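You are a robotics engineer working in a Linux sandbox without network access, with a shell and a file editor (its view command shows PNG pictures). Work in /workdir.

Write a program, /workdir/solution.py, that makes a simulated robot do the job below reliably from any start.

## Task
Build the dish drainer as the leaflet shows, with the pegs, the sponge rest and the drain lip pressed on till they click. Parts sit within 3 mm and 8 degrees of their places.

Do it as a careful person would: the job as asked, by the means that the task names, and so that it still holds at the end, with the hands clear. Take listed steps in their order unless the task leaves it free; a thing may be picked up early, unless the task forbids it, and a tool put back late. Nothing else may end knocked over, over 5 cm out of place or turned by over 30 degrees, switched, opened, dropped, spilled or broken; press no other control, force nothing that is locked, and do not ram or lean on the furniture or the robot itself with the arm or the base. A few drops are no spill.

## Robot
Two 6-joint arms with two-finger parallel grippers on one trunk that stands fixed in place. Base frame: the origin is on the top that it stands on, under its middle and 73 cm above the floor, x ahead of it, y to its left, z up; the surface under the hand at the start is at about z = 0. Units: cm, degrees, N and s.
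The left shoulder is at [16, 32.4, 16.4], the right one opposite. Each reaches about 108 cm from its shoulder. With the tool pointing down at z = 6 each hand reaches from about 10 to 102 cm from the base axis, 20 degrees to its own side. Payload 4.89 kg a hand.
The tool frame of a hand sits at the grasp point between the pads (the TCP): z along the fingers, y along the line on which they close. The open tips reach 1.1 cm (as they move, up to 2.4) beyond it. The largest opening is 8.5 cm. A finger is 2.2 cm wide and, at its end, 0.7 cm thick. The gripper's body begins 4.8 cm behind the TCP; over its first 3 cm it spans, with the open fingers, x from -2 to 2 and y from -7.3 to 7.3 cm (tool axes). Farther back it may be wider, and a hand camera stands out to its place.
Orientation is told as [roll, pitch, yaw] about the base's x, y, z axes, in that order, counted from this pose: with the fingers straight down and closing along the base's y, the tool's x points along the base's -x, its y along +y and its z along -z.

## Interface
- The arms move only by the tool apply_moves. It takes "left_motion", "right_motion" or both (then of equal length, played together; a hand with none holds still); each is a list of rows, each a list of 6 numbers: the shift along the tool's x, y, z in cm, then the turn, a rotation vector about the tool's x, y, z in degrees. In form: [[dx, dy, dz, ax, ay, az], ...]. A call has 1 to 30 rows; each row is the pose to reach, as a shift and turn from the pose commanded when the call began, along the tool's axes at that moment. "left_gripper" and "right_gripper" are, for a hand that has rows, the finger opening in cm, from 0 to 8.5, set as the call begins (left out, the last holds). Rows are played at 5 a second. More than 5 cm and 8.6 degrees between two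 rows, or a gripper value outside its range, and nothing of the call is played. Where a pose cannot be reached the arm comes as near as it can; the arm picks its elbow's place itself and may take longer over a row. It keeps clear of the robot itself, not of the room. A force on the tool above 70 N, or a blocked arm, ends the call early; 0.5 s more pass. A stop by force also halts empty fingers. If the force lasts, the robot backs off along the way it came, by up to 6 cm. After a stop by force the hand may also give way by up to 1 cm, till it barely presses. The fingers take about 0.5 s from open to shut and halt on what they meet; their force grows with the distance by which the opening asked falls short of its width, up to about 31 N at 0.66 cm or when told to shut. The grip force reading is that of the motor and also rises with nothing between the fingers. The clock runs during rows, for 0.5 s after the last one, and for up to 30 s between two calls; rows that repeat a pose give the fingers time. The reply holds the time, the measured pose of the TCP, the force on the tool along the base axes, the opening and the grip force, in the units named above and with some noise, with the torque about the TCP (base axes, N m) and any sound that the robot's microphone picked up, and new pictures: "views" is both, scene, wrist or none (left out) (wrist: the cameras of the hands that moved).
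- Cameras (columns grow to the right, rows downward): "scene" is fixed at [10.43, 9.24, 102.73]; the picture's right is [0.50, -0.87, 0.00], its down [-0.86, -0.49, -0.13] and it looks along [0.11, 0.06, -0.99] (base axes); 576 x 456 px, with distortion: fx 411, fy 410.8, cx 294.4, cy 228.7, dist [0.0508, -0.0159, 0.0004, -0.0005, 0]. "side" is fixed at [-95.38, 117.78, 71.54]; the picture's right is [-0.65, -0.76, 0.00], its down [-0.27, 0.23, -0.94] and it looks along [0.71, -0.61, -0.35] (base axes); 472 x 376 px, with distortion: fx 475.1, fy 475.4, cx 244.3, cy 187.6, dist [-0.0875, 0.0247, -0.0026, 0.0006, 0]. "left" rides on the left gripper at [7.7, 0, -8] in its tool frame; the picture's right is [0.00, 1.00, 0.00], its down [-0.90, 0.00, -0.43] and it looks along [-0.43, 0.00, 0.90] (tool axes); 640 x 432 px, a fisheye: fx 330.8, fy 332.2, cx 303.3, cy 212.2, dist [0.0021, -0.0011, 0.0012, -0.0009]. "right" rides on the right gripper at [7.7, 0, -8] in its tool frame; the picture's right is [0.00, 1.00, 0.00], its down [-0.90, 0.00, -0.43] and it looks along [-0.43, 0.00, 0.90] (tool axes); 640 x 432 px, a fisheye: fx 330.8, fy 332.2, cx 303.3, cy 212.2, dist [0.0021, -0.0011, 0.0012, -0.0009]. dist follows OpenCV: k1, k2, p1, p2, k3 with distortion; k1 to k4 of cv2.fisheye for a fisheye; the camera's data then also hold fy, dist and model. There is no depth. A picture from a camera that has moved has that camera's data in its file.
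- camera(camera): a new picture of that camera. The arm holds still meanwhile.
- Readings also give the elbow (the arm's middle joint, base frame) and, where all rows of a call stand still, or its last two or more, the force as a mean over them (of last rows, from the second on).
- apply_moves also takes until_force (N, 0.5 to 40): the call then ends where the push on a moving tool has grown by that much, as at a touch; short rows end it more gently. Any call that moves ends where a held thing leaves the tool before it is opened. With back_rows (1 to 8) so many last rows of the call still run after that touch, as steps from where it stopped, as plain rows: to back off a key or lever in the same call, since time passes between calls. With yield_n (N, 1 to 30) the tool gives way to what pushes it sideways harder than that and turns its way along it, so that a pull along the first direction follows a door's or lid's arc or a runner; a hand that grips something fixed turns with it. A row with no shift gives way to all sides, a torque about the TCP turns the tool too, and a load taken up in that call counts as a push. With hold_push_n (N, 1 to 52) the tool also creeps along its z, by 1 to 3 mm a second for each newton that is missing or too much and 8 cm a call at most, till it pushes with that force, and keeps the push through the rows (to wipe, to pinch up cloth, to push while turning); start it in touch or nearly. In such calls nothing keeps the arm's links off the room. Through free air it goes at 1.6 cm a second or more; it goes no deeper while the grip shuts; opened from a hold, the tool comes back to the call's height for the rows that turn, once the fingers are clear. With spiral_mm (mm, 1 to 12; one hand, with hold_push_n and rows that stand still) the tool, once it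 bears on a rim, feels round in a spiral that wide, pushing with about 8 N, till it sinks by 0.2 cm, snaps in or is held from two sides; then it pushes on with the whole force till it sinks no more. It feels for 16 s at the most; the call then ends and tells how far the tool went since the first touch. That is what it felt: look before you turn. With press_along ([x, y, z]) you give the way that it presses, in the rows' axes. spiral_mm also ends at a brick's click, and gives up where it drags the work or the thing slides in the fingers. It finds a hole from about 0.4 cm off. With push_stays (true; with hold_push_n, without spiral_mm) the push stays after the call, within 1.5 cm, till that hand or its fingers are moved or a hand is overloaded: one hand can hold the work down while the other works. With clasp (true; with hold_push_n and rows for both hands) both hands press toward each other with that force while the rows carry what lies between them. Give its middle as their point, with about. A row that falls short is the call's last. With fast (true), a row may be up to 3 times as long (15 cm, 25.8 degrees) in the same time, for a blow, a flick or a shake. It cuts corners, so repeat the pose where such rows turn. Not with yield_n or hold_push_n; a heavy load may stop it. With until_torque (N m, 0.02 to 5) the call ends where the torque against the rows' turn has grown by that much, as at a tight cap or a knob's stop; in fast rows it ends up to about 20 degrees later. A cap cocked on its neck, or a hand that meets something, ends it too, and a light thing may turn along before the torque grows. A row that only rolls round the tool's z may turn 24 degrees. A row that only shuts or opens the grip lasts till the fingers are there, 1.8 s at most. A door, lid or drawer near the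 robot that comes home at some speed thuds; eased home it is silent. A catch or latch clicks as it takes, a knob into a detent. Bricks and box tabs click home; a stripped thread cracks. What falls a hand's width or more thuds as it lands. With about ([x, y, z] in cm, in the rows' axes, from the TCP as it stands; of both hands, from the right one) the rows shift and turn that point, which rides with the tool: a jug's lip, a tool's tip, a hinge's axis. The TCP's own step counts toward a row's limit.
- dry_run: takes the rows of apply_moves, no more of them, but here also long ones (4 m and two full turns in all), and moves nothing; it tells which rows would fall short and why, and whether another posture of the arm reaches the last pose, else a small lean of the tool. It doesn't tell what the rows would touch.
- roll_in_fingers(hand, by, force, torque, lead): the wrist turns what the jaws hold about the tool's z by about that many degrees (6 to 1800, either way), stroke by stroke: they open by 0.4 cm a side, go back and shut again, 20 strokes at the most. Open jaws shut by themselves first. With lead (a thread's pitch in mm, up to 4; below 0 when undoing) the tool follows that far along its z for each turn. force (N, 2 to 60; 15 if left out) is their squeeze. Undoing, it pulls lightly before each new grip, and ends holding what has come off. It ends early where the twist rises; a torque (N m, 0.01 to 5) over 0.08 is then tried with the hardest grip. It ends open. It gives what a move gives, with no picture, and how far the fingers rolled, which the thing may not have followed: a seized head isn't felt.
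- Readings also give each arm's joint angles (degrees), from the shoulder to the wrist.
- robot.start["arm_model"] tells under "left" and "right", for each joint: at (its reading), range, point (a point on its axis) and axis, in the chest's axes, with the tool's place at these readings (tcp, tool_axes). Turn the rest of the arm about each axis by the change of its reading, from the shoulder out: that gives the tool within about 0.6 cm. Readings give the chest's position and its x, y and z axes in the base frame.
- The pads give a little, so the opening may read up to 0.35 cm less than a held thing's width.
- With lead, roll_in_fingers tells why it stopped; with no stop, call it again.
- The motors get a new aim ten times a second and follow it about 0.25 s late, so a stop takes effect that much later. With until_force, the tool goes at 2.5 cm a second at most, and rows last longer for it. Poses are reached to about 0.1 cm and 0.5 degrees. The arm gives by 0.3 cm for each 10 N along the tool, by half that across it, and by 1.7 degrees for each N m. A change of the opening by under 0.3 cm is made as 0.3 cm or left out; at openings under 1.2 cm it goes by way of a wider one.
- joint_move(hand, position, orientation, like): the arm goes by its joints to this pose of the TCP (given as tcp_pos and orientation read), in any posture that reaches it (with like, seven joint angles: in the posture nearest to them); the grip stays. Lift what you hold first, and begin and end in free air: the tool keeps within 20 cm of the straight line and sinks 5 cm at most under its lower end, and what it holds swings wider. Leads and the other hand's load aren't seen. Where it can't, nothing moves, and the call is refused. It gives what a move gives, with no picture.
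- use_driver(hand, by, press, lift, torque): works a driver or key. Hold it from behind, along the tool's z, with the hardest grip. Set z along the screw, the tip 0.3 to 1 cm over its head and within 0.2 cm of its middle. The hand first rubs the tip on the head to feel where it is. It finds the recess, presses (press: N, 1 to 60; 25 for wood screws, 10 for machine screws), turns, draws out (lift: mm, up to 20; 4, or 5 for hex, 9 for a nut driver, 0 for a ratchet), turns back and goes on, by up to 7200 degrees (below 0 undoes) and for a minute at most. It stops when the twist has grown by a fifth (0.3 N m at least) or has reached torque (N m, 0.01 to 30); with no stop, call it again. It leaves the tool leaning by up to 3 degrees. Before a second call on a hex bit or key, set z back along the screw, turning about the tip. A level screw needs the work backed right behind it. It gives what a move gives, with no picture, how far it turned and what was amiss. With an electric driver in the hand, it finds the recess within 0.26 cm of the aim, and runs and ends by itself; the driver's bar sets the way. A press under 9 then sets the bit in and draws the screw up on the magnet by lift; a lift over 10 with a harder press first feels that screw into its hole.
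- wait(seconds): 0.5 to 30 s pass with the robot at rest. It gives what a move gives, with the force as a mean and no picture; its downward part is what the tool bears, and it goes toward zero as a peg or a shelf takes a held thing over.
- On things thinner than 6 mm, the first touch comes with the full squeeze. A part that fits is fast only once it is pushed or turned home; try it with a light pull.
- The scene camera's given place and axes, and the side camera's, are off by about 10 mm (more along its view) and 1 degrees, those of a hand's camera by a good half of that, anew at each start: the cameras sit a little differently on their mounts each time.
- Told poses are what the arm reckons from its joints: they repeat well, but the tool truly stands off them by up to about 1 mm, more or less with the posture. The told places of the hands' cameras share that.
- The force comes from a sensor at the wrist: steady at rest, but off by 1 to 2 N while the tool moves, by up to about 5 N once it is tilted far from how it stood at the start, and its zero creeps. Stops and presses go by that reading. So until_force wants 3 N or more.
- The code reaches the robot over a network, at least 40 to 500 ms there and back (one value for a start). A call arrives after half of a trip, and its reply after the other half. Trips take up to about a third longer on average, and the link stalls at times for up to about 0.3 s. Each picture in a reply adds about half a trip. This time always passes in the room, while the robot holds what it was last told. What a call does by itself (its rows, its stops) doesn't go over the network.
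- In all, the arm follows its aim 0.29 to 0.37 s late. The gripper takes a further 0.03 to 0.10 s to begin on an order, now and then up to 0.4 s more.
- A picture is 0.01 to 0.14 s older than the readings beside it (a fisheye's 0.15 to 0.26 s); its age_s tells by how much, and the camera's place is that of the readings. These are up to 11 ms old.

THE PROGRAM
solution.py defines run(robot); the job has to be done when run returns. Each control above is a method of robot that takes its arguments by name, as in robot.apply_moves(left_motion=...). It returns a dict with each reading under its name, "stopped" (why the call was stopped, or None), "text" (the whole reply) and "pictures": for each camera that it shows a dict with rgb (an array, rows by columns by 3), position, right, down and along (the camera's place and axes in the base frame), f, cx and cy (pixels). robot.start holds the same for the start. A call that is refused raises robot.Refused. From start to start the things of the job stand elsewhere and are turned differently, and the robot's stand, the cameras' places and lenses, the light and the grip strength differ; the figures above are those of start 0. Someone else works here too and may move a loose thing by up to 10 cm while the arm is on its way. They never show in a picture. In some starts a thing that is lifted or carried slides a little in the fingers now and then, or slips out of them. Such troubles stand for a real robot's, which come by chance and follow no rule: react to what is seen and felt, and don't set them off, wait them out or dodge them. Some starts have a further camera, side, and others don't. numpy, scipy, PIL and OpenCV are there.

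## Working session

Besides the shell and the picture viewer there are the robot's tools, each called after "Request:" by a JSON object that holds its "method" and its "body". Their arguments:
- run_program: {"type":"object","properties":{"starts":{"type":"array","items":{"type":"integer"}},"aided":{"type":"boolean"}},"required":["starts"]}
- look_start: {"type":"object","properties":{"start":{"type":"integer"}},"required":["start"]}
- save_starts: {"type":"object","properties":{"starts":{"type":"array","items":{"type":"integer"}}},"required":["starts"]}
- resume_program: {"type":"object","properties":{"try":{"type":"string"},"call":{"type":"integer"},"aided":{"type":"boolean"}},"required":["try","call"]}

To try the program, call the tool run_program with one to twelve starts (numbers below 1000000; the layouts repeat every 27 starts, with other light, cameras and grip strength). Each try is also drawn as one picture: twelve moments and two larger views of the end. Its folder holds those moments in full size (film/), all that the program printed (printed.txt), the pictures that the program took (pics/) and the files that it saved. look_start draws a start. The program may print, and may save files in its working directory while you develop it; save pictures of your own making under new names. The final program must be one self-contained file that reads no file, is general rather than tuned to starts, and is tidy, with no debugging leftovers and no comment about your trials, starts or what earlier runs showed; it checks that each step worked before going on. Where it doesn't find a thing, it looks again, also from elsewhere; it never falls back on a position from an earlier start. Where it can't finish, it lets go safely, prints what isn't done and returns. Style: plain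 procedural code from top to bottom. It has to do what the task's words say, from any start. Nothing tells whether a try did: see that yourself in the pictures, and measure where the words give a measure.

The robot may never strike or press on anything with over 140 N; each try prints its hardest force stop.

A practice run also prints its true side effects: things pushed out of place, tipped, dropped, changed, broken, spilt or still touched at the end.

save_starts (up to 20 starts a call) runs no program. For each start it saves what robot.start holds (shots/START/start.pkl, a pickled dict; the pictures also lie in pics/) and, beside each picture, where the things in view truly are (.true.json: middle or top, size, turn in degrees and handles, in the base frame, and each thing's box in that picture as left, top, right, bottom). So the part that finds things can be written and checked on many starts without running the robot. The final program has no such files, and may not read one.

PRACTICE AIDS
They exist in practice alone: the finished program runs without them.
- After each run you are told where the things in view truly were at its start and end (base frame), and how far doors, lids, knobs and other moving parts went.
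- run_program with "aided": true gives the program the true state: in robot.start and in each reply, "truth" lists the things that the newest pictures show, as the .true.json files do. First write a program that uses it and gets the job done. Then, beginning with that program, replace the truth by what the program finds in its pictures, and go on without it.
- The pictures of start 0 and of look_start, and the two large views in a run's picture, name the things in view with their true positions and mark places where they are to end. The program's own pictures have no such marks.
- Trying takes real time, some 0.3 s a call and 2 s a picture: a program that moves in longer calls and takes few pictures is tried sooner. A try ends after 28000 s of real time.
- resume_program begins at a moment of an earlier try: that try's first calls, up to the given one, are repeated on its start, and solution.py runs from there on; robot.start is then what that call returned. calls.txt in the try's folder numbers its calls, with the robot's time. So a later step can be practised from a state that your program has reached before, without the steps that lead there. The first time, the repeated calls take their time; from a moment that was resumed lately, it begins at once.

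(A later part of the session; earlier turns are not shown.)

Request:
{"method": "run_program", "body": {"starts": [21,22,26,1,19,4,6,8,10,12,23,25], "aided": true}}

```text
start 21: the program ran to its end; ended at 928 s after 338 calls; force stops 0; side effects: none; picture: runs/030_start21/film.png
truly, at the start (base frame, cm): drainer base middle [19.8, -5.0, 1.5], turned 103.0 degrees; plate hoop middle [39.0, 34.2, 4.8], turned -98.0 degrees; plate hoop middle [38.5, 30.6, 4.8], turned -98.0 degrees; plate hoop middle [38.0, 27.0, 4.8], turned -98.0 degrees; plate hoop middle [37.5, 23.5, 4.8], turned -98.0 degrees; cutlery holder middle [19.5, -39.7, 4.3], turned -85.0 degrees; cutlery divider middle [31.2, -31.4, 5.4], turned -57.0 degrees; bottle peg middle [48.0, 32.9, 6.3], turned 82.0 degrees; bottle peg middle [47.4, 29.3, 6.3], turned 82.0 degrees; bottle peg middle [46.9, 25.8, 6.3], turned 82.0 degrees; bottle peg middle [46.4, 22.2, 6.3], turned 82.0 degrees; sponge rest middle [58.2, -25.8, 1.4], turned -23.0 degrees; drain lip middle [45.2, 3.1, 0.8], turned 171.0 degrees; drainer leaflet middle [61.9, 5.0, 13.3], turned -90.0 degrees; packing block middle [40.8, 28.5, 1.6], turned -98.0 degrees; slotted block middle [31.2, -31.4, 1.2], turned -57.0 degrees
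truly, at the end (base frame, cm): drainer base middle [19.8, -5.0, 1.5], turned 103.0 degrees; plate hoop middle [19.1, -8.8, 5.0], turned -77.0 degrees; plate hoop middle [19.9, -12.1, 5.0], turned -77.0 degrees; plate hoop middle [20.7, -15.5, 5.0], turned 103.0 degrees; plate hoop middle [21.4, -18.8, 5.0], turned 104.0 degrees; cutlery holder middle [12.4, 5.8, 6.3], turned -77.0 degrees; cutlery divider middle [12.5, 5.9, 7.4], turned -77.0 degrees; bottle peg middle [22.5, 1.5, 6.5], turned -18.0 degrees; bottle peg middle [14.1, -0.4, 6.5], turned -18.0 degrees; bottle peg middle [23.6, -3.9, 6.5], turned -17.0 degrees; bottle peg middle [15.3, -5.7, 6.5], turned 73.0 degrees; sponge rest middle [21.4, 7.9, 3.4], turned -77.0 degrees; drain lip middle [30.8, -11.4, 2.8], turned 103.0 degrees
The dish drainer is built.
[ 47  186.2] TROUBLE lip in insert INJECTED drop at [41.97  0.05  5.81]
[138  444.9] TROUBLE divider in insert INJECTED drop at [ 29.26 -27.69  19.  ]
[338  927.7] END mm li1 re1 ho0 di2 ho0 ho0 ho1 ho1 pe1 pe1 pe0 pe1/2
[338  927.7] END cpu 215

start 22: the program ran to its end; ended at 2533 s after 566 calls; force stops 0; side effects: none; picture: runs/030_start22/film.png
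truly, at the start (base frame, cm): drainer base middle [26.8, 16.6, 1.5], turned -151.0 degrees; plate hoop middle [35.2, 50.3, 4.8], turned -89.0 degrees; plate hoop middle [35.3, 46.7, 4.8], turned -89.0 degrees; plate hoop middle [35.4, 43.1, 4.8], turned -89.0 degrees; plate hoop middle [35.5, 39.5, 4.8], turned -89.0 degrees; cutlery holder middle [35.3, -7.1, 4.3], turned 98.0 degrees; cutlery divider middle [33.5, -15.5, 5.4], turned -79.0 degrees; bottle peg middle [44.2, 50.5, 6.3], turned 91.0 degrees; bottle peg middle [44.3, 46.9, 6.3], turned 91.0 degrees; bottle peg middle [44.4, 43.3, 6.3], turned 91.0 degrees; bottle peg middle [44.5, 39.7, 6.3], turned 91.0 degrees; sponge rest middle [35.8, -29.6, 1.4], turned -153.0 degrees; drain lip middle [13.7, -23.7, 0.8], turned 17.0 degrees; filter housing middle [34.0, 78.7, 6.2], turned 90.0 degrees; filter housing middle [34.0, 87.5, 6.2], turned 90.0 degrees; inlet elbow middle [25.8, 82.7, 2.0], turned -90.0 degrees
truly, at the end (base frame, cm): drainer base middle [26.8, 16.6, 1.5], turned -151.0 degrees; plate hoop middle [35.2, 50.3, 4.8], turned -89.0 degrees; plate hoop middle [35.3, 46.7, 4.8], turned -89.0 degrees; plate hoop middle [35.4, 43.1, 4.8], turned -89.0 degrees; plate hoop middle [35.5, 39.5, 4.8], turned -89.0 degrees; cutlery holder middle [18.6, 6.4, 6.3], turned 29.0 degrees; cutlery divider middle [32.5, -13.9, 7.4], turned -75.0 degrees; bottle peg middle [44.2, 50.5, 6.3], turned 91.0 degrees; bottle peg middle [44.3, 46.9, 6.3], turned 91.0 degrees; bottle peg middle [44.4, 43.3, 6.3], turned 91.0 degrees; bottle peg middle [44.5, 39.7, 6.3], turned 91.0 degrees; sponge rest middle [14.0, 14.5, 3.4], turned 29.0 degrees; drain lip middle [29.9, 28.9, 2.8], turned -151.0 degrees
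Stopped, as the grip on the divider failed. Not fitted: divider, hoop 1, hoop 2, hoop 3, hoop 4, peg 1, peg 2, peg 3, peg 4.
[ 50  216.8]   >> shift STEP cpu 117
[118  408.9] TROUBLE holder in insert INJECTED drop at [29.71 -2.6  11.22]
[176  599.3] TROUBLE divider in insert INJECTED drop at [ 31.35 -12.4   19.  ]
[357 1503.7]   >> take_lying STEP cpu 503
[357 1503.7] TROUBLE divider in take_lying there is no way to take the divider
[406 1759.1]   >> take_lying STEP cpu 599
[406 1759.1] TROUBLE divider in take_lying there is no way to take the divider
[419 1816.2]   >> take_lying STEP cpu 627
[419 1816.2] TROUBLE divider in take_lying there is no way to take the divider
[432 1874.9]   >> take_lying STEP cpu 657
[432 1874.9] TROUBLE divider in take_lying there is no way to take the divider
[445 1940.6]   >> take_lying STEP cpu 694
[445 1940.6] TROUBLE divider in take_lying there is no way to take the divider
[454 1984.1]   >> take_lying STEP cpu 718
[454 1984.1] TROUBLE divider in take_lying there is no way to take the divider
[463 2029.0]   >> take_lying STEP cpu 742
[463 2029.0] TROUBLE divider in take_lying there is no way to take the divider
[488 2157.7]   >> take_lying STEP cpu 812
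[488 2157.7] TROUBLE divider in take_lying there is no way to take the divider
[555 2488.3]   >> take_lying STEP cpu 972
[564 2527.0] TROUBLE divider in pick the grip on the divider failed
[566 2532.9] END mm li1 re2 ho2 di248 ho180 ho192 ho209 ho230 pe314 pe280 pe363 pe334
[566 2532.9] END cpu 973

start 26: the program ran to its end; ended at 2756 s after 941 calls; force stops 0; side effects: none; picture: runs/030_start26/film.png
truly, at the start (base frame, cm): drainer base middle [35.8, -6.0, 1.5], turned 69.0 degrees; plate hoop middle [30.9, 31.7, 4.8], turned -88.0 degrees; plate hoop middle [31.0, 28.1, 4.8], turned -88.0 degrees; plate hoop middle [31.2, 24.5, 4.8], turned -88.0 degrees; plate hoop middle [31.3, 20.9, 4.8], turned -88.0 degrees; cutlery holder middle [26.8, -37.5, 4.3], turned 99.0 degrees; cutlery divider middle [41.9, -33.7, 5.4], turned -104.0 degrees; bottle peg middle [39.9, 32.1, 6.3], turned 92.0 degrees; bottle peg middle [40.0, 28.5, 6.3], turned 92.0 degrees; bottle peg middle [40.2, 24.9, 6.3], turned 92.0 degrees; bottle peg middle [40.3, 21.3, 6.3], turned 92.0 degrees; sponge rest middle [15.3, -5.5, 1.4], turned -164.0 degrees; drain lip middle [3.7, -20.3, 0.8], turned -141.0 degrees; drainer leaflet middle [61.9, -5.0, 13.3], turned -90.0 degrees; slotted block middle [41.9, -33.7, 1.2], turned -104.0 degrees; packing block middle [33.7, 26.4, 1.6], turned -88.0 degrees
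truly, at the end (base frame, cm): drainer base middle [35.8, -6.0, 1.5], turned 69.0 degrees; plate hoop middle [33.2, -8.8, 5.0], turned -111.0 degrees; plate hoop middle [32.0, -12.0, 5.0], turned -111.0 degrees; plate hoop middle [32.7, 18.2, 2.0], turned -124.0 degrees; plate hoop middle [30.7, -15.2, 5.0], turned -111.0 degrees; cutlery holder middle [35.7, 7.1, 6.3], turned -111.0 degrees; cutlery divider middle [35.7, 7.1, 7.4], turned -111.0 degrees; bottle peg middle [39.7, 32.0, 6.3], turned 92.0 degrees; bottle peg middle [39.8, 28.4, 6.3], turned 89.0 degrees; bottle peg middle [39.8, 24.8, 6.3], turned 91.0 degrees; bottle peg middle [39.9, 21.2, 6.3], turned 89.0 degrees; sponge rest middle [44.4, 3.8, 3.4], turned -111.0 degrees; drain lip middle [41.3, -17.4, 2.8], turned 70.0 degrees
Stopped, as the grip on the hoop 3 failed. Not fitted: hoop 3, peg 1, peg 2, peg 3, peg 4.
[ 91  310.4] TROUBLE holder in insert INJECTED drop at [32.58 -8.51 11.27]
[216  635.4] TROUBLE hoop 3 in insert INJECTED drop at [ 30.66 -11.17  20.72]
[432 1574.0]   >> take_lying STEP cpu 500
[605 1916.6] TROUBLE hoop 3 in insert the hoop 3 does not go in
[758 2208.2] TROUBLE hoop 3 in insert the hoop 3 does not go in
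[761 2215.6]   >> put_back STEP cpu 517
[781 2266.0] TROUBLE hoop 3 in pick the grip on the hoop 3 failed
[792 2293.8] TROUBLE hoop 3 in pick the grip on the hoop 3 failed
[803 2321.8] TROUBLE hoop 3 in pick the grip on the hoop 3 failed
[835 2398.9] TROUBLE hoop 3 in pick the grip on the hoop 3 failed
[847 2436.1] TROUBLE hoop 3 in pick the grip on the hoop 3 failed
[859 2471.6] TROUBLE hoop 3 in pick the grip on the hoop 3 failed
[870 2506.8] TROUBLE hoop 3 in pick the grip on the hoop 3 failed
[881 2544.2] TROUBLE hoop 3 in pick the grip on the hoop 3 failed
[893 2586.7] TROUBLE hoop 3 in pick the grip on the hoop 3 failed
[904 2616.5] TROUBLE hoop 3 in pick the grip on the hoop 3 failed
[916 2660.8] TROUBLE hoop 3 in pick the grip on the hoop 3 failed
[927 2700.7] TROUBLE hoop 3 in pick the grip on the hoop 3 failed
[939 2749.9] TROUBLE hoop 3 in pick the grip on the hoop 3 failed
[941 2755.9] END mm li1 re1 ho0 di0 ho34 ho0 ho1 ho1 pe266 pe284 pe211 pe233
[941 2755.9] END cpu 679

start 1: the program ran to its end; ended at 1139 s after 414 calls; force stops 0; side effects: none; picture: runs/030_start1/film.png
truly, at the start (base frame, cm): drainer base middle [31.9, 15.8, 1.5], turned -89.0 degrees; plate hoop middle [32.7, 49.0, 4.8], turned -95.0 degrees; plate hoop middle [32.4, 45.4, 4.8], turned -95.0 degrees; plate hoop middle [32.1, 41.8, 4.8], turned -95.0 degrees; plate hoop middle [31.8, 38.2, 4.8], turned -95.0 degrees; cutlery holder middle [13.5, 11.0, 4.3], turned 23.0 degrees; cutlery divider middle [39.7, -15.8, 5.4], turned -57.0 degrees; bottle peg middle [41.7, 48.2, 6.3], turned 85.0 degrees; bottle peg middle [41.4, 44.6, 6.3], turned 85.0 degrees; bottle peg middle [41.1, 41.0, 6.3], turned 85.0 degrees; bottle peg middle [40.8,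 37.4, 6.3], turned 85.0 degrees; sponge rest middle [35.8, -5.1, 1.4], turned -85.0 degrees; drain lip middle [15.5, -24.0, 0.8], turned -164.0 degrees; filter housing middle [34.0, 87.5, 6.2], turned 90.0 degrees; drainer leaflet middle [56.2, 10.4, 13.3], turned -91.0 degrees; filter housing middle [34.0, 78.7, 6.2], turned 90.0 degrees
truly, at the end (base frame, cm): drainer base middle [31.9, 15.8, 1.5], turned -89.0 degrees; plate hoop middle [33.4, 19.4, 5.0], turned -89.0 degrees; plate hoop middle [33.3, 22.8, 5.0], turned -89.0 degrees; plate hoop middle [33.2, 26.2, 5.0], turned -90.0 degrees; plate hoop middle [33.2, 29.6, 5.0], turned -89.0 degrees; cutlery holder middle [36.8, 3.7, 6.3], turned -89.0 degrees; cutlery divider middle [36.8, 3.7, 7.4], turned -89.0 degrees; bottle peg middle [36.5, 10.0, 6.5], turned 0.0 degrees; bottle peg middle [36.4, 15.5, 6.5], turned -12.0 degrees; bottle peg middle [28.0, 9.9, 6.5], turned 0.0 degrees; bottle peg middle [28.0, 15.4, 6.5], turned 30.0 degrees; sponge rest middle [27.5, 3.5, 3.4], turned -89.0 degrees; drain lip middle [22.5, 24.4, 2.8], turned -89.0 degrees
The dish drainer is built.
[ 50  215.1]   >> shift STEP cpu 124
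[114  386.4] TROUBLE holder in insert INJECTED drop at [26.41  6.95 13.18]
[133  452.8]   >> take_lying STEP cpu 168
[345  957.1] TROUBLE peg 2 in insert INJECTED drop at [41.33 44.66 18.46]
[414 1139.1] END mm li1 re1 ho1 di1 ho0 ho0 ho0 ho1 pe1 pe1 pe1 pe0
[414 1139.1] END cpu 223

start 19: the program ran to its end; ended at 651 s after 201 calls; force stops 0; side effects: dd divider is still touched; picture: runs/030_start19/film.png
truly, at the start (base frame, cm): drainer base middle [19.6, 5.2, 1.5], turned 76.0 degrees; plate hoop middle [32.8, 41.7, 4.8], turned -113.0 degrees; plate hoop middle [31.4, 38.4, 4.8], turned -113.0 degrees; plate hoop middle [29.9, 35.1, 4.8], turned -113.0 degrees; plate hoop middle [28.5, 31.8, 4.8], turned -113.0 degrees; cutlery holder middle [39.0, -19.5, 4.3], turned 162.0 degrees; cutlery divider middle [28.4, -28.7, 5.4], turned -52.0 degrees; bottle peg middle [41.1, 38.1, 6.3], turned 67.0 degrees; bottle peg middle [39.6, 34.8, 6.3], turned 67.0 degrees; bottle peg middle [38.2, 31.5, 6.3], turned 67.0 degrees; bottle peg middle [36.8, 28.2, 6.3], turned 67.0 degrees; sponge rest middle [42.0, 0.8, 1.4], turned 129.0 degrees; drain lip middle [9.9, -18.7, 0.8], turned -32.0 degrees; drainer leaflet middle [60.3, 12.7, 13.3], turned -89.0 degrees; packing block middle [33.0, 35.8, 1.6], turned -113.0 degrees; filter housing middle [34.0, 59.9, 6.2], turned 90.0 degrees
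truly, at the end (base frame, cm): drainer base middle [19.6, 5.2, 1.5], turned 76.0 degrees; plate hoop middle [32.8, 41.7, 4.8], turned -113.0 degrees; plate hoop middle [31.4, 38.4, 4.8], turned -113.0 degrees; plate hoop middle [29.9, 35.1, 4.8], turned -113.0 degrees; plate hoop middle [28.5, 31.8, 4.8], turned -113.0 degrees; cutlery holder middle [17.9, 18.2, 6.3], turned -104.0 degrees; cutlery divider middle [30.1, -9.0, 33.4], turned 6.0 degrees; bottle peg middle [41.1, 38.1, 6.3], turned 67.0 degrees; bottle peg middle [39.6, 34.8, 6.3], turned 67.0 degrees; bottle peg middle [38.2, 31.5, 6.3], turned 67.0 degrees; bottle peg middle [36.8, 28.2, 6.3], turned 67.0 degrees; sponge rest middle [26.9, 16.0, 3.4], turned 76.0 degrees; drain lip middle [26.6, -5.4, 2.8], turned 76.0 degrees; drainer leaflet middle [60.3, 12.7, 13.3], turned -89.0 degrees; slotted block middle [28.4, -28.7, 1.2], turned -52.0 degrees
in follow the right hand did not get through: out of reach
[193  617.6] TROUBLE divider in follow the left hand did not get through: out of reach
[195  620.7] TROUBLE divider in follow the right hand did not get through: out of reach
[196  621.9] TROUBLE divider in follow the left hand did not get through: out of reach
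[198  625.0] TROUBLE divider in follow the right hand did not get through: out of reach
[198  625.0]   >> put_back STEP cpu 199
[198  625.0] TROUBLE divider in travel no clear way for the left hand
[198  625.0] TROUBLE divider in travel no clear way for the left hand
[198  625.0] TROUBLE divider in travel no clear way for the left hand
[198  625.0] TROUBLE divider in travel no clear way for the left hand
[198  625.0] TROUBLE divider in travel no clear way for the left hand
[198  625.0] TROUBLE divider in travel no clear way for the left hand
[198  625.0] TROUBLE divider in travel no clear way for the left hand
[198  625.0] TROUBLE divider in travel no clear way for the left hand
[198  625.0] TROUBLE divider in travel no clear way for the left hand
[198  625.0] TROUBLE divider in travel no clear way for the left hand
[198  625.0] TROUBLE divider in travel no clear way for the left hand
[198  625.0] TROUBLE divider in travel no clear way for the left hand
[198  625.0] TROUBLE divider in put_back there is no room to put the divider down
[198  625.0] TROUBLE divider in travel no clear way for the left hand
[198  625.0] TROUBLE divider in travel no clear way for the left hand
[198  625.0] TROUBLE divider in travel no clear way for the left hand
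[198  625.0] TROUBLE divider in travel no clear way for the left hand
[198  625.0] TROUBLE divider in travel no clear way for the left hand
[198  625.0] TROUBLE divider in travel no clear way for the left hand
[198  625.0] TROUBLE divider in travel no clear way for the left hand
[198  625.0] TROUBLE divider in travel no clear way for the left hand
[198  625.0] TROUBLE divider in travel no clear way for the left hand
[198  625.0] TROUBLE divider in travel no clear way for the left hand
[198  625.0] TROUBLE divider in travel no clear way for the left hand
[198  625.0] TROUBLE divider in travel no clear way for the left hand
[199  647.9] TROUBLE divider in follow the right hand did not get through: out of reach
[200  649.1] TROUBLE divider in follow the left hand did not get through: out of reach
[201  650.2] END mm li3 re1 ho0 di396/29 ho419 ho385 ho352 ho318 pe305 pe271 pe259 pe219
[201  650.2] END cpu 221

start 4: the program ran to its end; ended at 1110 s after 318 calls; force stops 0; side effects: none; picture: runs/030_start4/film.png
truly, at the start (base frame, cm): drainer base middle [22.5, -0.6, 1.5], turned -120.0 degrees; plate hoop middle [26.8, 35.6, 4.8], turned -97.0 degrees; plate hoop middle [26.3, 32.0, 4.8], turned -97.0 degrees; plate hoop middle [25.9, 28.4, 4.8], turned -97.0 degrees; plate hoop middle [25.4, 24.9, 4.8], turned -97.0 degrees; cutlery holder middle [34.5, -23.7, 4.3], turned -98.0 degrees; cutlery divider middle [31.8, -36.2, 5.4], turned -88.0 degrees; bottle peg middle [35.7, 34.5, 6.3], turned 83.0 degrees; bottle peg middle [35.3, 30.9, 6.3], turned 83.0 degrees; bottle peg middle [34.8, 27.3, 6.3], turned 83.0 degrees; bottle peg middle [34.4, 23.7, 6.3], turned 83.0 degrees; sponge rest middle [18.1, -24.2, 1.4], turned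 -97.0 degrees; drain lip middle [20.8, -39.1, 0.8], turned -80.0 degrees; drainer leaflet middle [53.9, 8.9, 13.3], turned -97.0 degrees; packing block middle [28.7, 29.9, 1.6], turned -97.0 degrees; slotted block middle [31.8, -36.2, 1.2], turned -88.0 degrees
truly, at the end (base frame, cm): drainer base middle [22.5, -0.6, 1.5], turned -120.0 degrees; plate hoop middle [26.8, 35.6, 4.8], turned -97.0 degrees; plate hoop middle [26.3, 32.0, 4.8], turned -97.0 degrees; plate hoop middle [25.9, 28.4, 4.8], turned -97.0 degrees; plate hoop middle [25.4, 24.9, 4.8], turned -97.0 degrees; cutlery holder middle [20.5, -13.6, 6.3], turned -120.0 degrees; cutlery divider middle [27.9, -16.4, 0.2], turned 138.0 degrees; bottle peg middle [35.7, 34.5, 6.3], turned 83.0 degrees; bottle peg middle [35.3, 30.9, 6.3], turned 83.0 degrees; bottle peg middle [34.8, 27.3, 6.3], turned 83.0 degrees; bottle peg middle [34.4, 23.7, 6.3], turned 83.0 degrees; sponge rest middle [12.4, -8.8, 3.4], turned 60.0 degrees; drain lip middle [18.9, 11.6, 2.8], turned -120.0 degrees
Stopped, as there is no way to take the divider. Not fitted: divider, hoop 1, hoop 2, hoop 3, hoop 4, peg 1, peg 2, peg 3, peg 4.
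[ 75  265.3] TROUBLE rest in insert INJECTED drop at [ 18.06 -24.19   8.35]
[144  443.5] TROUBLE divider in insert INJECTED drop at [ 22.38 -17.26  19.  ]
[163  502.7]   >> take_lying STEP cpu 213
[163  502.7] TROUBLE divider in take_lying there is no way to take the divider
[182  575.9]   >> take_lying STEP cpu 238
[182  575.9] TROUBLE divider in take_lying there is no way to take the divider
[201  648.0]   >> take_lying STEP cpu 263
[201  648.0] TROUBLE divider in take_lying there is no way to take the divider
[220  720.9]   >> take_lying STEP cpu 291
[220  720.9] TROUBLE divider in take_lying there is no way to take the divider
[239  794.2]   >> take_lying STEP cpu 317
[239  794.2] TROUBLE divider in take_lying there is no way to take the divider
[258  867.1]   >> take_lying STEP cpu 342
[258  867.1] TROUBLE divider in take_lying there is no way to take the divider
[277  940.3]   >> take_lying STEP cpu 370
[277  940.3] TROUBLE divider in take_lying there is no way to take the divider
[296 1013.7]   >> take_lying STEP cpu 395
[296 1013.7] TROUBLE divider in take_lying there is no way to take the divider
[315 1086.9]   >> take_lying STEP cpu 423
[315 1086.9] TROUBLE divider in take_lying there is no way to take the divider
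[318 1109.5] END mm li1 re2 ho1 di107/90 ho153 ho176 ho203 ho231 pe280 pe274 pe334 pe329
[318 1109.5] END cpu 424

start 6: the program ran to its end; ended at 1368 s after 438 calls; force stops 0; side effects: none; picture: runs/030_start6/film.png
truly, at the start (base frame, cm): drainer base middle [29.1, 2.7, 1.5], turned -13.0 degrees; plate hoop middle [24.3, 34.3, 4.8], turned -104.0 degrees; plate hoop middle [23.5, 30.8, 4.8], turned -104.0 degrees; plate hoop middle [22.6, 27.3, 4.8], turned -104.0 degrees; plate hoop middle [21.7, 23.8, 4.8], turned -104.0 degrees; cutlery holder middle [40.6, -19.9, 4.3], turned 128.0 degrees; cutlery divider middle [29.1, -20.0, 5.4], turned -112.0 degrees; bottle peg middle [33.1, 32.1, 6.3], turned 76.0 degrees; bottle peg middle [32.2, 28.6, 6.3], turned 76.0 degrees; bottle peg middle [31.3, 25.1, 6.3], turned 76.0 degrees; bottle peg middle [30.4, 21.6, 6.3], turned 76.0 degrees; sponge rest middle [33.7, -33.1, 1.4], turned 86.0 degrees; drain lip middle [24.7, -36.6, 0.8], turned 79.0 degrees; drainer leaflet middle [60.4, 5.9, 13.3], turned -88.0 degrees; packing block middle [25.5, 28.4, 1.6], turned -104.0 degrees; slotted block middle [29.1, -20.0, 1.2], turned -112.0 degrees
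truly, at the end (base frame, cm): drainer base middle [29.1, 2.7, 1.5], turned -13.0 degrees; plate hoop middle [25.9, 4.9, 5.0], turned 168.0 degrees; plate hoop middle [22.6, 5.7, 5.0], turned 167.0 degrees; plate hoop middle [42.4, -22.0, 0.3], turned -125.0 degrees; plate hoop middle [19.3, 6.4, 5.0], turned 167.0 degrees; cutlery holder middle [42.1, 4.7, 6.3], turned 167.0 degrees; cutlery divider middle [42.1, 4.7, 7.4], turned -13.0 degrees; bottle peg middle [33.1, 32.1, 6.3], turned 77.0 degrees; bottle peg middle [32.3, 28.6, 6.3], turned 77.0 degrees; bottle peg middle [31.4, 25.1, 6.3], turned 77.0 degrees; bottle peg middle [30.6, 21.6, 6.3], turned 77.0 degrees; sponge rest middle [40.0, -4.4, 3.4], turned 167.0 degrees; drain lip middle [18.6, -4.4, 2.8], turned -13.0 degrees
Stopped, as the grip on the hoop 4 failed. Not fitted: hoop 4, peg 1, peg 2, peg 3, peg 4.
[ 85  295.5] TROUBLE holder in pick the holder is not between the fingers
[102  334.8] TROUBLE holder in insert INJECTED drop at [ 45.79 -18.59  13.21]
[212  636.0] TROUBLE hoop 3 in insert INJECTED drop at [20.87 16.93 17.72]
[244  758.7]   >> take_lying STEP cpu 207
[253  794.6] TROUBLE hoop 3 in hand_over the hoop 3 cannot be passed to the left hand
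[256  801.2]   >> put_back STEP cpu 211
[260  815.0]   >> take_lying STEP cpu 211
[263  819.5] TROUBLE hoop 3 in pick the hoop 3 is not where it was
[276  866.9]   >> take_lying STEP cpu 233
[333 1018.2] TROUBLE hoop 4 in pick the grip on the hoop 4 failed
[344 1047.1] TROUBLE hoop 4 in pick the grip on the hoop 4 failed
[355 1076.0] TROUBLE hoop 4 in pick the grip on the hoop 4 failed
[366 1105.3] TROUBLE hoop 4 in pick the grip on the hoop 4 failed
[379 1151.9] TROUBLE hoop 4 in pick the grip on the hoop 4 failed
[390 1191.0] TROUBLE hoop 4 in pick the grip on the hoop 4 failed
[401 1230.8] TROUBLE hoop 4 in pick the grip on the hoop 4 failed
[412 1271.2] TROUBLE hoop 4 in pick the grip on the hoop 4 failed
[423 1313.4] TROUBLE hoop 4 in pick the grip on the hoop 4 failed
[434 1355.1] TROUBLE hoop 4 in pick the grip on the hoop 4 failed
[438 1367.6] END mm li2 re1 ho1 di1 ho34 ho1 ho0 ho1 pe146 pe230 pe166 pe243
[438 1367.6] END cpu 350

start 8: the program ran to its end; ended at 1066 s after 393 calls; force stops 0; side effects: none; picture: runs/030_start8/film.png
truly, at the start (base frame, cm): drainer base middle [34.0, 3.9, 1.5], turned -180.0 degrees; plate hoop middle [37.9, 32.7, 4.8], turned -127.0 degrees; plate hoop middle [35.7, 29.8, 4.8], turned -127.0 degrees; plate hoop middle [33.5, 26.9, 4.8], turned -127.0 degrees; plate hoop middle [31.4, 24.1, 4.8], turned -127.0 degrees; cutlery holder middle [38.4, -12.2, 4.3], turned -165.0 degrees; cutlery divider middle [38.0, -27.4, 5.4], turned -89.0 degrees; bottle peg middle [45.1, 27.2, 6.3], turned 53.0 degrees; bottle peg middle [42.9, 24.3, 6.3], turned 53.0 degrees; bottle peg middle [40.7, 21.5, 6.3], turned 53.0 degrees; bottle peg middle [38.5, 18.6, 6.3], turned 53.0 degrees; sponge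 rest middle [25.7, -24.0, 1.4], turned 78.0 degrees; drain lip middle [21.8, -42.2, 0.8], turned 58.0 degrees; drainer leaflet middle [61.9, -5.0, 13.3], turned -90.0 degrees; slotted block middle [38.0, -27.4, 1.2], turned -89.0 degrees; packing block middle [36.7, 26.8, 1.6], turned -127.0 degrees
truly, at the end (base frame, cm): drainer base middle [33.7, 3.9, 1.5], turned -179.0 degrees; plate hoop middle [47.5, 2.6, 5.0], turned -179.0 degrees; plate hoop middle [44.2, 2.6, 5.0], turned -179.0 degrees; plate hoop middle [40.7, 2.6, 5.0], turned 1.0 degrees; plate hoop middle [37.3, 2.4, 5.0], turned -179.0 degrees; cutlery holder middle [21.7, -1.0, 6.3], turned -179.0 degrees; cutlery divider middle [21.7, -1.0, 7.4], turned 2.0 degrees; bottle peg middle [33.5, -0.6, 6.5], turned 2.0 degrees; bottle peg middle [28.0, -0.7, 6.5], turned 1.0 degrees; bottle peg middle [33.4, 7.9, 6.5], turned 1.0 degrees; bottle peg middle [28.0, 7.8, 6.5], turned 31.0 degrees; sponge rest middle [21.4, 8.2, 3.4], turned -178.0 degrees; drain lip middle [42.3, 13.3, 2.8], turned -179.0 degrees
The dish drainer is built.
[ 35  124.7]   >> shift STEP cpu 133
[101  311.9] TROUBLE holder in insert INJECTED drop at [31.67 -7.76 11.17]
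[226  637.4] TROUBLE hoop 3 in insert INJECTED drop at [37.67 13.03 20.71]
[251  712.5]   >> take_lying STEP cpu 229
[393 1065.7] END mm li1 re1 ho2 di2 ho0 ho1 ho1 ho1 pe0 pe1 pe0 pe2
[393 1065.7] END cpu 260

start 10: the program ran to its end; ended at 972 s after 367 calls; force stops 0; side effects: none; picture: runs/030_start10/film.png
truly, at the start (base frame, cm): drainer base middle [25.5, -9.3, 1.5], turned -91.0 degrees; plate hoop middle [29.6, 23.9, 4.8], turned -70.0 degrees; plate hoop middle [30.8, 20.5, 4.8], turned -70.0 degrees; plate hoop middle [32.1, 17.2, 4.8], turned -70.0 degrees; plate hoop middle [33.3, 13.8, 4.8], turned -70.0 degrees; cutlery holder middle [43.2, -3.0, 4.3], turned 135.0 degrees; cutlery divider middle [36.3, -31.9, 5.4], turned -87.0 degrees; bottle peg middle [38.0, 27.1, 6.3], turned 110.0 degrees; bottle peg middle [39.3, 23.7, 6.3], turned 110.0 degrees; bottle peg middle [40.5, 20.3, 6.3], turned 110.0 degrees; bottle peg middle [41.8, 16.9, 6.3], turned 110.0 degrees; sponge rest middle [35.2, -44.7, 1.4], turned 49.0 degrees; drain lip middle [50.9, -44.1, 0.8], turned 149.0 degrees; drainer leaflet middle [60.7, -8.4, 13.3], turned -89.0 degrees; slotted block middle [36.3, -31.9, 1.2], turned -87.0 degrees; packing block middle [33.8, 19.8, 1.6], turned -70.0 degrees
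truly, at the end (base frame, cm): drainer base middle [25.5, -9.3, 1.5], turned -91.0 degrees; plate hoop middle [27.2, 1.1, 5.0], turned -92.0 degrees; plate hoop middle [27.1, -2.3, 5.0], turned -92.0 degrees; plate hoop middle [27.3, 4.5, 5.0], turned -92.0 degrees; plate hoop middle [27.1, -5.7, 5.0], turned -91.0 degrees; cutlery holder middle [30.0, -21.7, 6.3], turned 89.0 degrees; cutlery divider middle [30.0, -21.7, 7.4], turned 89.0 degrees; bottle peg middle [30.0, -9.7, 6.5], turned 91.0 degrees; bottle peg middle [21.5, -9.6, 6.5], turned 90.0 degrees; bottle peg middle [29.9, -15.3, 6.5], turned 91.0 degrees; bottle peg middle [21.4, -15.1, 6.5], turned 92.0 degrees; sponge rest middle [20.7, -21.4, 3.4], turned 89.0 degrees; drain lip middle [16.4, -0.4, 2.8], turned -91.0 degrees
The dish drainer is built.
[ 65  223.0] TROUBLE rest in insert INJECTED drop at [ 35.19 -44.61  14.33]
[132  395.0] TROUBLE divider in insert INJECTED drop at [ 36.3 -31.7  19. ]
[157  472.2]   >> take_lying STEP cpu 194
[367  971.5] END mm li1 re1 ho1 di1 ho1 ho0 ho0 ho0 pe0 pe1 pe1 pe1
[367  971.5] END cpu 234

start 12: the program ran to its end; ended at 1036 s after 377 calls; force stops 0; side effects: none; picture: runs/030_start12/film.png
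truly, at the start (base frame, cm): drainer base middle [26.7, -5.8, 1.5], turned -50.0 degrees; plate hoop middle [30.8, 29.8, 4.8], turned -77.0 degrees; plate hoop middle [31.6, 26.3, 4.8], turned -77.0 degrees; plate hoop middle [32.4, 22.8, 4.8], turned -77.0 degrees; plate hoop middle [33.2, 19.3, 4.8], turned -77.0 degrees; cutlery holder middle [21.9, -42.3, 4.3], turned 44.0 degrees; cutlery divider middle [33.8, -31.8, 5.4], turned -70.0 degrees; bottle peg middle [39.5, 31.9, 6.3], turned 103.0 degrees; bottle peg middle [40.3, 28.3, 6.3], turned 103.0 degrees; bottle peg middle [41.2, 24.8, 6.3], turned 103.0 degrees; bottle peg middle [42.0, 21.3, 6.3], turned 103.0 degrees; sponge rest middle [46.9, -31.2, 1.4], turned 113.0 degrees; drain lip middle [23.4, -31.7, 0.8], turned 23.0 degrees; drainer leaflet middle [59.6, 0.0, 13.3], turned -96.0 degrees; slotted block middle [33.8, -31.8, 1.2], turned -70.0 degrees; packing block middle [34.5, 25.1, 1.6], turned -77.0 degrees
truly, at the end (base frame, cm): drainer base middle [26.7, -5.8, 1.5], turned -50.0 degrees; plate hoop middle [23.4, 0.6, 5.0], turned -50.0 degrees; plate hoop middle [25.6, -2.1, 5.0], turned -50.0 degrees; plate hoop middle [21.2, 3.2, 5.0], turned -50.0 degrees; plate hoop middle [19.1, 5.8, 5.0], turned -50.0 degrees; cutlery holder middle [38.3, -12.1, 6.3], turned 130.0 degrees; cutlery divider middle [38.3, -12.0, 7.4], turned -50.0 degrees; bottle peg middle [30.4, -3.2, 6.5], turned 70.0 degrees; bottle peg middle [34.0, -7.4, 6.5], turned 73.0 degrees; bottle peg middle [23.9, -8.6, 6.5], turned 70.0 degrees; bottle peg middle [27.4, -12.9, 6.5], turned 103.0 degrees; sponge rest middle [31.1, -18.0, 3.4], turned 129.0 degrees; drain lip middle [14.0, -5.0, 2.8], turned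 -51.0 degrees
The dish drainer is built.
[ 47  185.5] TROUBLE lip in insert INJECTED drop at [14.17 -4.94 16.74]
[107  356.8] TROUBLE holder in inspect_holder the holder's ribs cannot be seen
[148  464.8] TROUBLE divider in insert INJECTED drop at [ 35.62 -23.93  19.  ]
[173  544.4]   >> take_lying STEP cpu 200
[377 1036.2] END mm li1 re1 ho1 di1 ho1 ho1 ho1 ho1 pe1 pe1 pe1 pe1
[377 1036.2] END cpu 239

start 23: the program ran to its end; ended at 1130 s after 393 calls; force stops 0; side effects: none; picture: runs/030_start23/film.png
truly, at the start (base frame, cm): drainer base middle [26.0, 1.0, 1.5], turned -140.0 degrees; plate hoop middle [33.7, 36.7, 4.8], turned -91.0 degrees; plate hoop middle [33.7, 33.1, 4.8], turned -91.0 degrees; plate hoop middle [33.6, 29.5, 4.8], turned -91.0 degrees; plate hoop middle [33.5, 25.9, 4.8], turned -91.0 degrees; cutlery holder middle [51.0, -29.2, 4.3], turned 176.0 degrees; cutlery divider middle [38.5, -30.3, 5.4], turned -122.0 degrees; bottle peg middle [42.7, 36.5, 6.3], turned 89.0 degrees; bottle peg middle [42.7, 32.9, 6.3], turned 89.0 degrees; bottle peg middle [42.6, 29.3, 6.3], turned 89.0 degrees; bottle peg middle [42.5, 25.7, 6.3], turned 89.0 degrees; sponge rest middle [9.3, -24.3, 1.4], turned 44.0 degrees; drain lip middle [22.2, -30.6, 0.8], turned -141.0 degrees; slotted block middle [38.5, -30.3, 1.2], turned -122.0 degrees; drainer leaflet middle [58.8, 0.8, 13.3], turned -97.0 degrees; packing block middle [36.2, 31.3, 1.6], turned -91.0 degrees
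truly, at the end (base frame, cm): drainer base middle [26.0, 1.0, 1.5], turned -140.0 degrees; plate hoop middle [29.8, 2.1, 5.0], turned -140.0 degrees; plate hoop middle [32.4, 4.3, 5.0], turned -140.0 degrees; plate hoop middle [37.6, 8.6, 5.0], turned -140.0 degrees; plate hoop middle [35.0, 6.4, 5.0], turned -140.0 degrees; cutlery holder middle [19.7, -10.6, 6.3], turned -140.0 degrees; cutlery divider middle [19.7, -10.6, 7.4], turned -140.0 degrees; bottle peg middle [28.7, -2.7, 6.5], turned 9.0 degrees; bottle peg middle [19.0, 0.3, 6.5], turned -21.0 degrees; bottle peg middle [23.2, 3.9, 6.5], turned 10.0 degrees; bottle peg middle [24.4, -6.2, 6.5], turned 39.0 degrees; sponge rest middle [13.7, -3.3, 3.4], turned 39.0 degrees; drain lip middle [26.8, 13.7, 2.8], turned -140.0 degrees
The dish drainer is built.
[ 45  183.7] TROUBLE lip in follow the lip slipped out of the fingers
[ 72  301.7] TROUBLE lip in insert INJECTED drop at [27.98 -4.26  7.86]
[169  563.6] TROUBLE divider in insert INJECTED drop at [ 38.46 -30.21  19.  ]
[188  626.7]   >> take_lying STEP cpu 237
[393 1129.9] END mm li1 re2 ho1 di1 ho1 ho2 ho1 ho1 pe1 pe0 pe1 pe0
[393 1129.9] END cpu 276

start 25: the program ran to its end; ended at 1010 s after 362 calls; force stops 0; side effects: none; picture: runs/030_start25/film.png
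truly, at the start (base frame, cm): drainer base middle [26.7, -5.1, 1.5], turned -71.0 degrees; plate hoop middle [24.2, 32.6, 4.8], turned -118.0 degrees; plate hoop middle [22.6, 29.5, 4.8], turned -118.0 degrees; plate hoop middle [20.9, 26.3, 4.8], turned -118.0 degrees; plate hoop middle [19.2, 23.1, 4.8], turned -118.0 degrees; cutlery holder middle [31.0, -28.3, 4.3], turned -110.0 degrees; cutlery divider middle [35.0, -42.2, 5.4], turned -72.0 degrees; bottle peg middle [32.2, 28.5, 6.3], turned 62.0 degrees; bottle peg middle [30.5, 25.3, 6.3], turned 62.0 degrees; bottle peg middle [28.9, 22.1, 6.3], turned 62.0 degrees; bottle peg middle [27.2, 18.9, 6.3], turned 62.0 degrees; sponge rest middle [45.7, -32.5, 1.4], turned 61.0 degrees; drain lip middle [24.1, -39.8, 0.8], turned -107.0 degrees; drainer leaflet middle [55.0, 2.3, 13.3], turned -97.0 degrees; slotted block middle [35.0, -42.2, 1.2], turned -72.0 degrees
truly, at the end (base frame, cm): drainer base middle [26.7, -5.2, 1.5], turned -71.0 degrees; plate hoop middle [27.0, -1.3, 5.0], turned 109.0 degrees; plate hoop middle [25.9, 1.9, 5.0], turned 109.0 degrees; plate hoop middle [24.8, 5.1, 5.0], turned 109.0 degrees; plate hoop middle [23.7, 8.4, 5.0], turned -71.0 degrees; cutlery holder middle [35.2, -15.3, 6.3], turned -71.0 degrees; cutlery divider middle [35.1, -15.3, 7.4], turned -71.0 degrees; bottle peg middle [31.1, -4.1, 6.5], turned -12.0 degrees; bottle peg middle [32.9, -9.2, 6.5], turned -10.0 degrees; bottle peg middle [23.1, -6.8, 6.5], turned -12.0 degrees; bottle peg middle [24.8, -12.0, 6.5], turned -12.0 degrees; sponge rest middle [26.4, -18.2, 3.4], turned 109.0 degrees; drain lip middle [15.2, 0.1, 2.8], turned -71.0 degrees
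The dish drainer is built.
[ 46  184.5] TROUBLE lip in insert INJECTED drop at [ 18.75 -15.81  11.75]
[194  571.3] TROUBLE hoop 3 in insert INJECTED drop at [22.59 16.97 20.66]
[220  654.2]   >> take_lying STEP cpu 204
[362 1010.0] END mm li1 re1 ho1 di2 ho1 ho1 ho1 ho1 pe1 pe1 pe1 pe0
[362 1010.0] END cpu 233
```

```bash
cd /workdir; cat lg.py; python lg.py 030_start19 125 200 | cut -c1-260 | head -90
```

```text
import sys,re,glob
t=open(sorted(glob.glob(f'/workdir/runs/{sys.argv[1]}*/full.txt'),key=len)[0]).read().split('\n'); a=int(sys.argv[2]) if len(sys.argv)>2 else 0; b=int(sys.argv[3]) if len(sys.argv)>3 else 9999
for l in t:
    m=re.match(r'\[ *(\d+) +[\d.]+\] (.*)',l)
    if m and a<=int(m[1])<=b:
        x=m[2]
        x=re.sub(r'stopped in row \d+ \(\w+ hand\): ','',x); x=x.replace('the force on the tool changed by as much as was asked','TOUCH'); x=re.sub(r'; the commanded pose.*?(heard|$)',r' \1',x)
        x=re.sub(r"array\(|[(),'{}]|_gripper|hold_|_n\b|_force|it sank and bears again. or is ",'',x); x=re.sub(r' +',' ',x).replace('[ ','[').replace(' ]',']').replace(' 0. ',' 0 ').replace(' 0.]',' 0]')
        print(m[1],x.strip()[:170])
126 l until: 3 p [17.92 18.86 11.37] F [-0.7 -1.3 0.2] gap 5.6 | TOUCH
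127 l until: 3 p [17.47 19.03 11.36] F [0.5 -0.6 -0.2] gap 5.6 | TOUCH
128 l until: 6 p [18.03 18.22 10.59] F [-0.2 -1.04 -0.12] gap 5.6 |
129 locate base True [19.7 5.26 0 76.17 0] moved [0.07 -0.02 0.02] sup 0.86 108
130 l push: 10 p [18.05 18.18 10.33] F [-1.22 1.63 8.62] gap 5.6 |
133 locate base True [19.67 5.22 0 76.11 0] moved [-0.05 0.02 -0.06] sup 0.91 176
133 sitting holder 0.69 [0.08 0.05 -0.09 -0.12 -1.25 -0.21]
133 ===== divider cpu 162
135 NOT IN REACH right hand would fall short: row 25 row 25: the arm would meet the other arm; short by 1.1 cm and 0.0 degrees; no clear posture reaches the last pose from he
136 NOT IN REACH right hand would fall short: row 24 row 24: the arm would meet the other arm; short by 1.1 cm and 0.0 degrees; no clear posture reaches the last pose from he
137 pick divider left lean 0 w 0.4 cost 3.1
140 locate stand True [28.44 -28.73 0 128.05 0] moved [-0.08 -0.11 2.29] sup 0.67 122
142 l until: 6 p [28.48 -28.76 11.27] F [0.09 -0.35 0.61] gap 1.92 |
143 locate stand True [28.45 -28.75 0 128.43 0] moved [-0.03 0.01 0.38] sup 0.68 106
144 l left: 0.0 p [28.47 -28.75 11.27] F [-0.12 -0.21 0.67] gap 0.36 |
147 l left: 2.9 p [20.38 7.15 22.84] F [0.4 -0.3 0.3] gap 2.89 | heard thud
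147 TROUBLE divider in insert INJECTED drop at [21.65 1.63 17.]
147 >> recover cpu 169
148 >> find_fallen cpu 169
155 hunt divider [21.65 1.63 0] 0.94 [21.75 -0.86 2.2 86.94 89.82] mid [17.15 -3.06 2.22] true [[17.2 -3.0 2.2] 90]
164 hunt divider [17.24 -3.01 0] 0.85 [21.74 -0.85 2.26 77.28 90.29] mid [17.14 -3.04 2.24] true [[17.2 -3.0 2.2] 90]
164 ===== divider cpu 195
164 >> take_lying STEP cpu 195
166 pick divider right lean 0 w 4.85 cost 3.5
168 locate divider True [21.76 -0.88 2.26 77.37 90.29] moved [-0. 0.03 -0.] sup 0.88 102
170 r until: 6 p [19.48 -1.92 4.23] F [-0.02 0.39 0.18] gap 6.4 |
171 locate divider True [21.74 -0.87 2.26 77.34 90.29] moved [0. -0.02 0] sup 0.75 102
172 r right: 0.0 p [19.49 -1.91 4.28] F [-0.53 0.17 2.37] gap 4.88 |
173 >> hand_over cpu 196
179 study [-0.01 0.02 0.08 -0.93 0.36 -0.26] true-mid [[-0.02 -0.02 -0.05] 29] tilt 28.2
182 study [-0.03 -0.03 0.13 -2.08 0.61 -0.19] true-mid [[0.01 -0.01 -0.02] 29] tilt 28.0
184 l left: 0.0 p [27.42 -8.13 38.6] F [0.93 0.0 0.08] gap 0.4 |
186 r p [38.69 -8.25 34.97] F [3.3 0.7 0.4] gap 6.4 | OUT-OF-REACH 77.7 18.1] right_elbow: [24.69 -33.4 53.59] right hand out of reach approached as far as the arm can: row 5
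186 TROUBLE divider in follow the right hand did not get through: out of reach
186 >> recover cpu 196
187 l p [27.42 -8.13 38.57] F [1.1 0.0 -0.9] gap 0.36 | OUT-OF-REACH .8 109.1 -28.9] left_elbow: [4.21 43.82 58.8] left hand out of reach approached as far as the arm can: ro
187 TROUBLE divider in follow the left hand did not get through: out of reach
187 >> recover cpu 196
188 l p [27.42 -8.13 38.57] F [1.0 -0.1 -0.8] gap 0.36 | OUT-OF-REACH .8 109.1 -28.9] left_elbow: [4.21 43.82 58.8] left hand out of reach approached as far as the arm can: r
189 r p [38.68 -8.25 35.47] F [3.2 1.0 0.4] gap 6.4 | OUT-OF-REACH 77.7 18.1] right_elbow: [24.69 -33.4 53.59] right hand out of reach approached as far as the arm can: row 1
189 TROUBLE divider in follow the right hand did not get through: out of reach
189 >> recover cpu 196
190 l p [27.42 -8.13 38.57] F [1.1 0.0 -0.8] gap 0.36 | OUT-OF-REACH .8 109.1 -28.9] left_elbow: [4.21 43.82 58.8] left hand out of reach approached as far as the arm can: ro
190 TROUBLE divider in follow the left hand did not get through: out of reach
190 >> recover cpu 197
191 l p [27.42 -8.13 38.57] F [1.1 -0.2 -1.1] gap 0.36 | OUT-OF-REACH .8 109.1 -28.9] left_elbow: [4.21 43.82 58.8] left hand out of reach approached as far as the arm can: r
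192 r p [38.68 -8.25 35.47] F [2.9 1.1 0.8] gap 6.4 | OUT-OF-REACH 77.7 18.1] right_elbow: [24.69 -33.4 53.59] right hand out of reach approached as far as the arm can: row 1
192 TROUBLE divider in follow the right hand did not get through: out of reach
192 >> recover cpu 197
193 l p [27.42 -8.13 38.57] F [1.1 -0.1 -0.8] gap 0.36 | OUT-OF-REACH .8 109.1 -28.9] left_elbow: [4.21 43.82 58.8] left hand out of reach approached as far as the arm can: r
193 TROUBLE divider in follow the left hand did not get through: out of reach
193 >> recover cpu 197
194 l p [27.42 -8.13 38.57] F [1.0 -0.1 -1.0] gap 0.36 | OUT-OF-REACH .8 109.1 -28.9] left_elbow: [4.21 43.82 58.8] left hand out of reach approached as far as the arm can: r
195 r p [38.68 -8.25 35.47] F [3.4 1.5 0.5] gap 6.4 | OUT-OF-REACH 77.7 18.1] right_elbow: [24.69 -33.4 53.59] right hand out of reach approached as far as the arm can: row 1
195 TROUBLE divider in follow the right hand did not get through: out of reach
195 >> recover cpu 198
196 l p [27.42 -8.13 38.57] F [1.0 -0.1 -0.6] gap 0.36 | OUT-OF-REACH .8 109.1 -28.9] left_elbow: [4.21 43.82 58.8] left hand out of reach approached as far as the arm can: r
196 TROUBLE divider in follow the left hand did not get through: out of reach
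196 >> recover cpu 198
197 l p [27.42 -8.13 38.57] F [1.0 -0.2 -0.8] gap 0.36 | OUT-OF-REACH .8 109.1 -28.9] left_elbow: [4.21 43.82 58.8] left hand out of reach approached as far as the arm can: r
198 r p [38.68 -8.25 35.47] F [3.0 1.0 0.4] gap 6.4 | OUT-OF-REACH 77.7 18.1] right_elbow: [24.69 -33.4 53.59] right hand out of reach approached as far as the arm can: row 1
198 TROUBLE divider in follow the right hand did not get through: out of reach
198 >> let_go cpu 199
198 >> put_back STEP cpu 199
198 TROUBLE divider in travel no clear way for the left hand
198 TROUBLE divider in travel no clear way for the left hand
198 TROUBLE divider in travel no clear way for the left hand
198 TROUBLE divider in travel no clear way for the left hand
198 TROUBLE divider in travel no clear way for the left hand
198 TROUBLE divider in travel no clear way for the left hand
198 TROUBLE divider in travel no clear way for the left hand
198 TROUBLE divider in travel no clear way for the left hand
198 TROUBLE divider in travel no clear way for the left hand
198 TROUBLE divider in travel no clear way for the left hand
198 TROUBLE divider in travel no clear way for the left hand
198 TROUBLE divider in travel no clear way for the left hand
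198 TROUBLE divider in put_back there is no room to put the divider down
198 TROUBLE divider in travel no clear way for the left hand
198 TROUBLE divider in travel no clear way for the left hand
198 TROUBLE divider in travel no clear way for the left hand
198 TROUBLE divider in travel no clear way for the left hand
198 TROUBLE divider in travel no clear way for the left hand
198 TROUBLE divider in travel no clear way for the left hand
198 TROUBLE divider in travel no clear way for the left hand
198 TROUBLE divider in travel no clear way for the left hand
198 TROUBLE divider in travel no clear way for the left hand
198 TROUBLE divider in travel no clear way for the left hand
198 TROUBLE divider in travel no clear way for the left hand
198 TROUBLE divider in travel no clear way for the left hand
199 r p [38.68 -8.25 35.47] F [3.1 1.1 0.5] gap 6.4 | OUT-OF-REACH 77.7 18.1] right_elbow: [24.69 -33.4 53.59] right hand out of reach approached as far as the arm can: row 1
```

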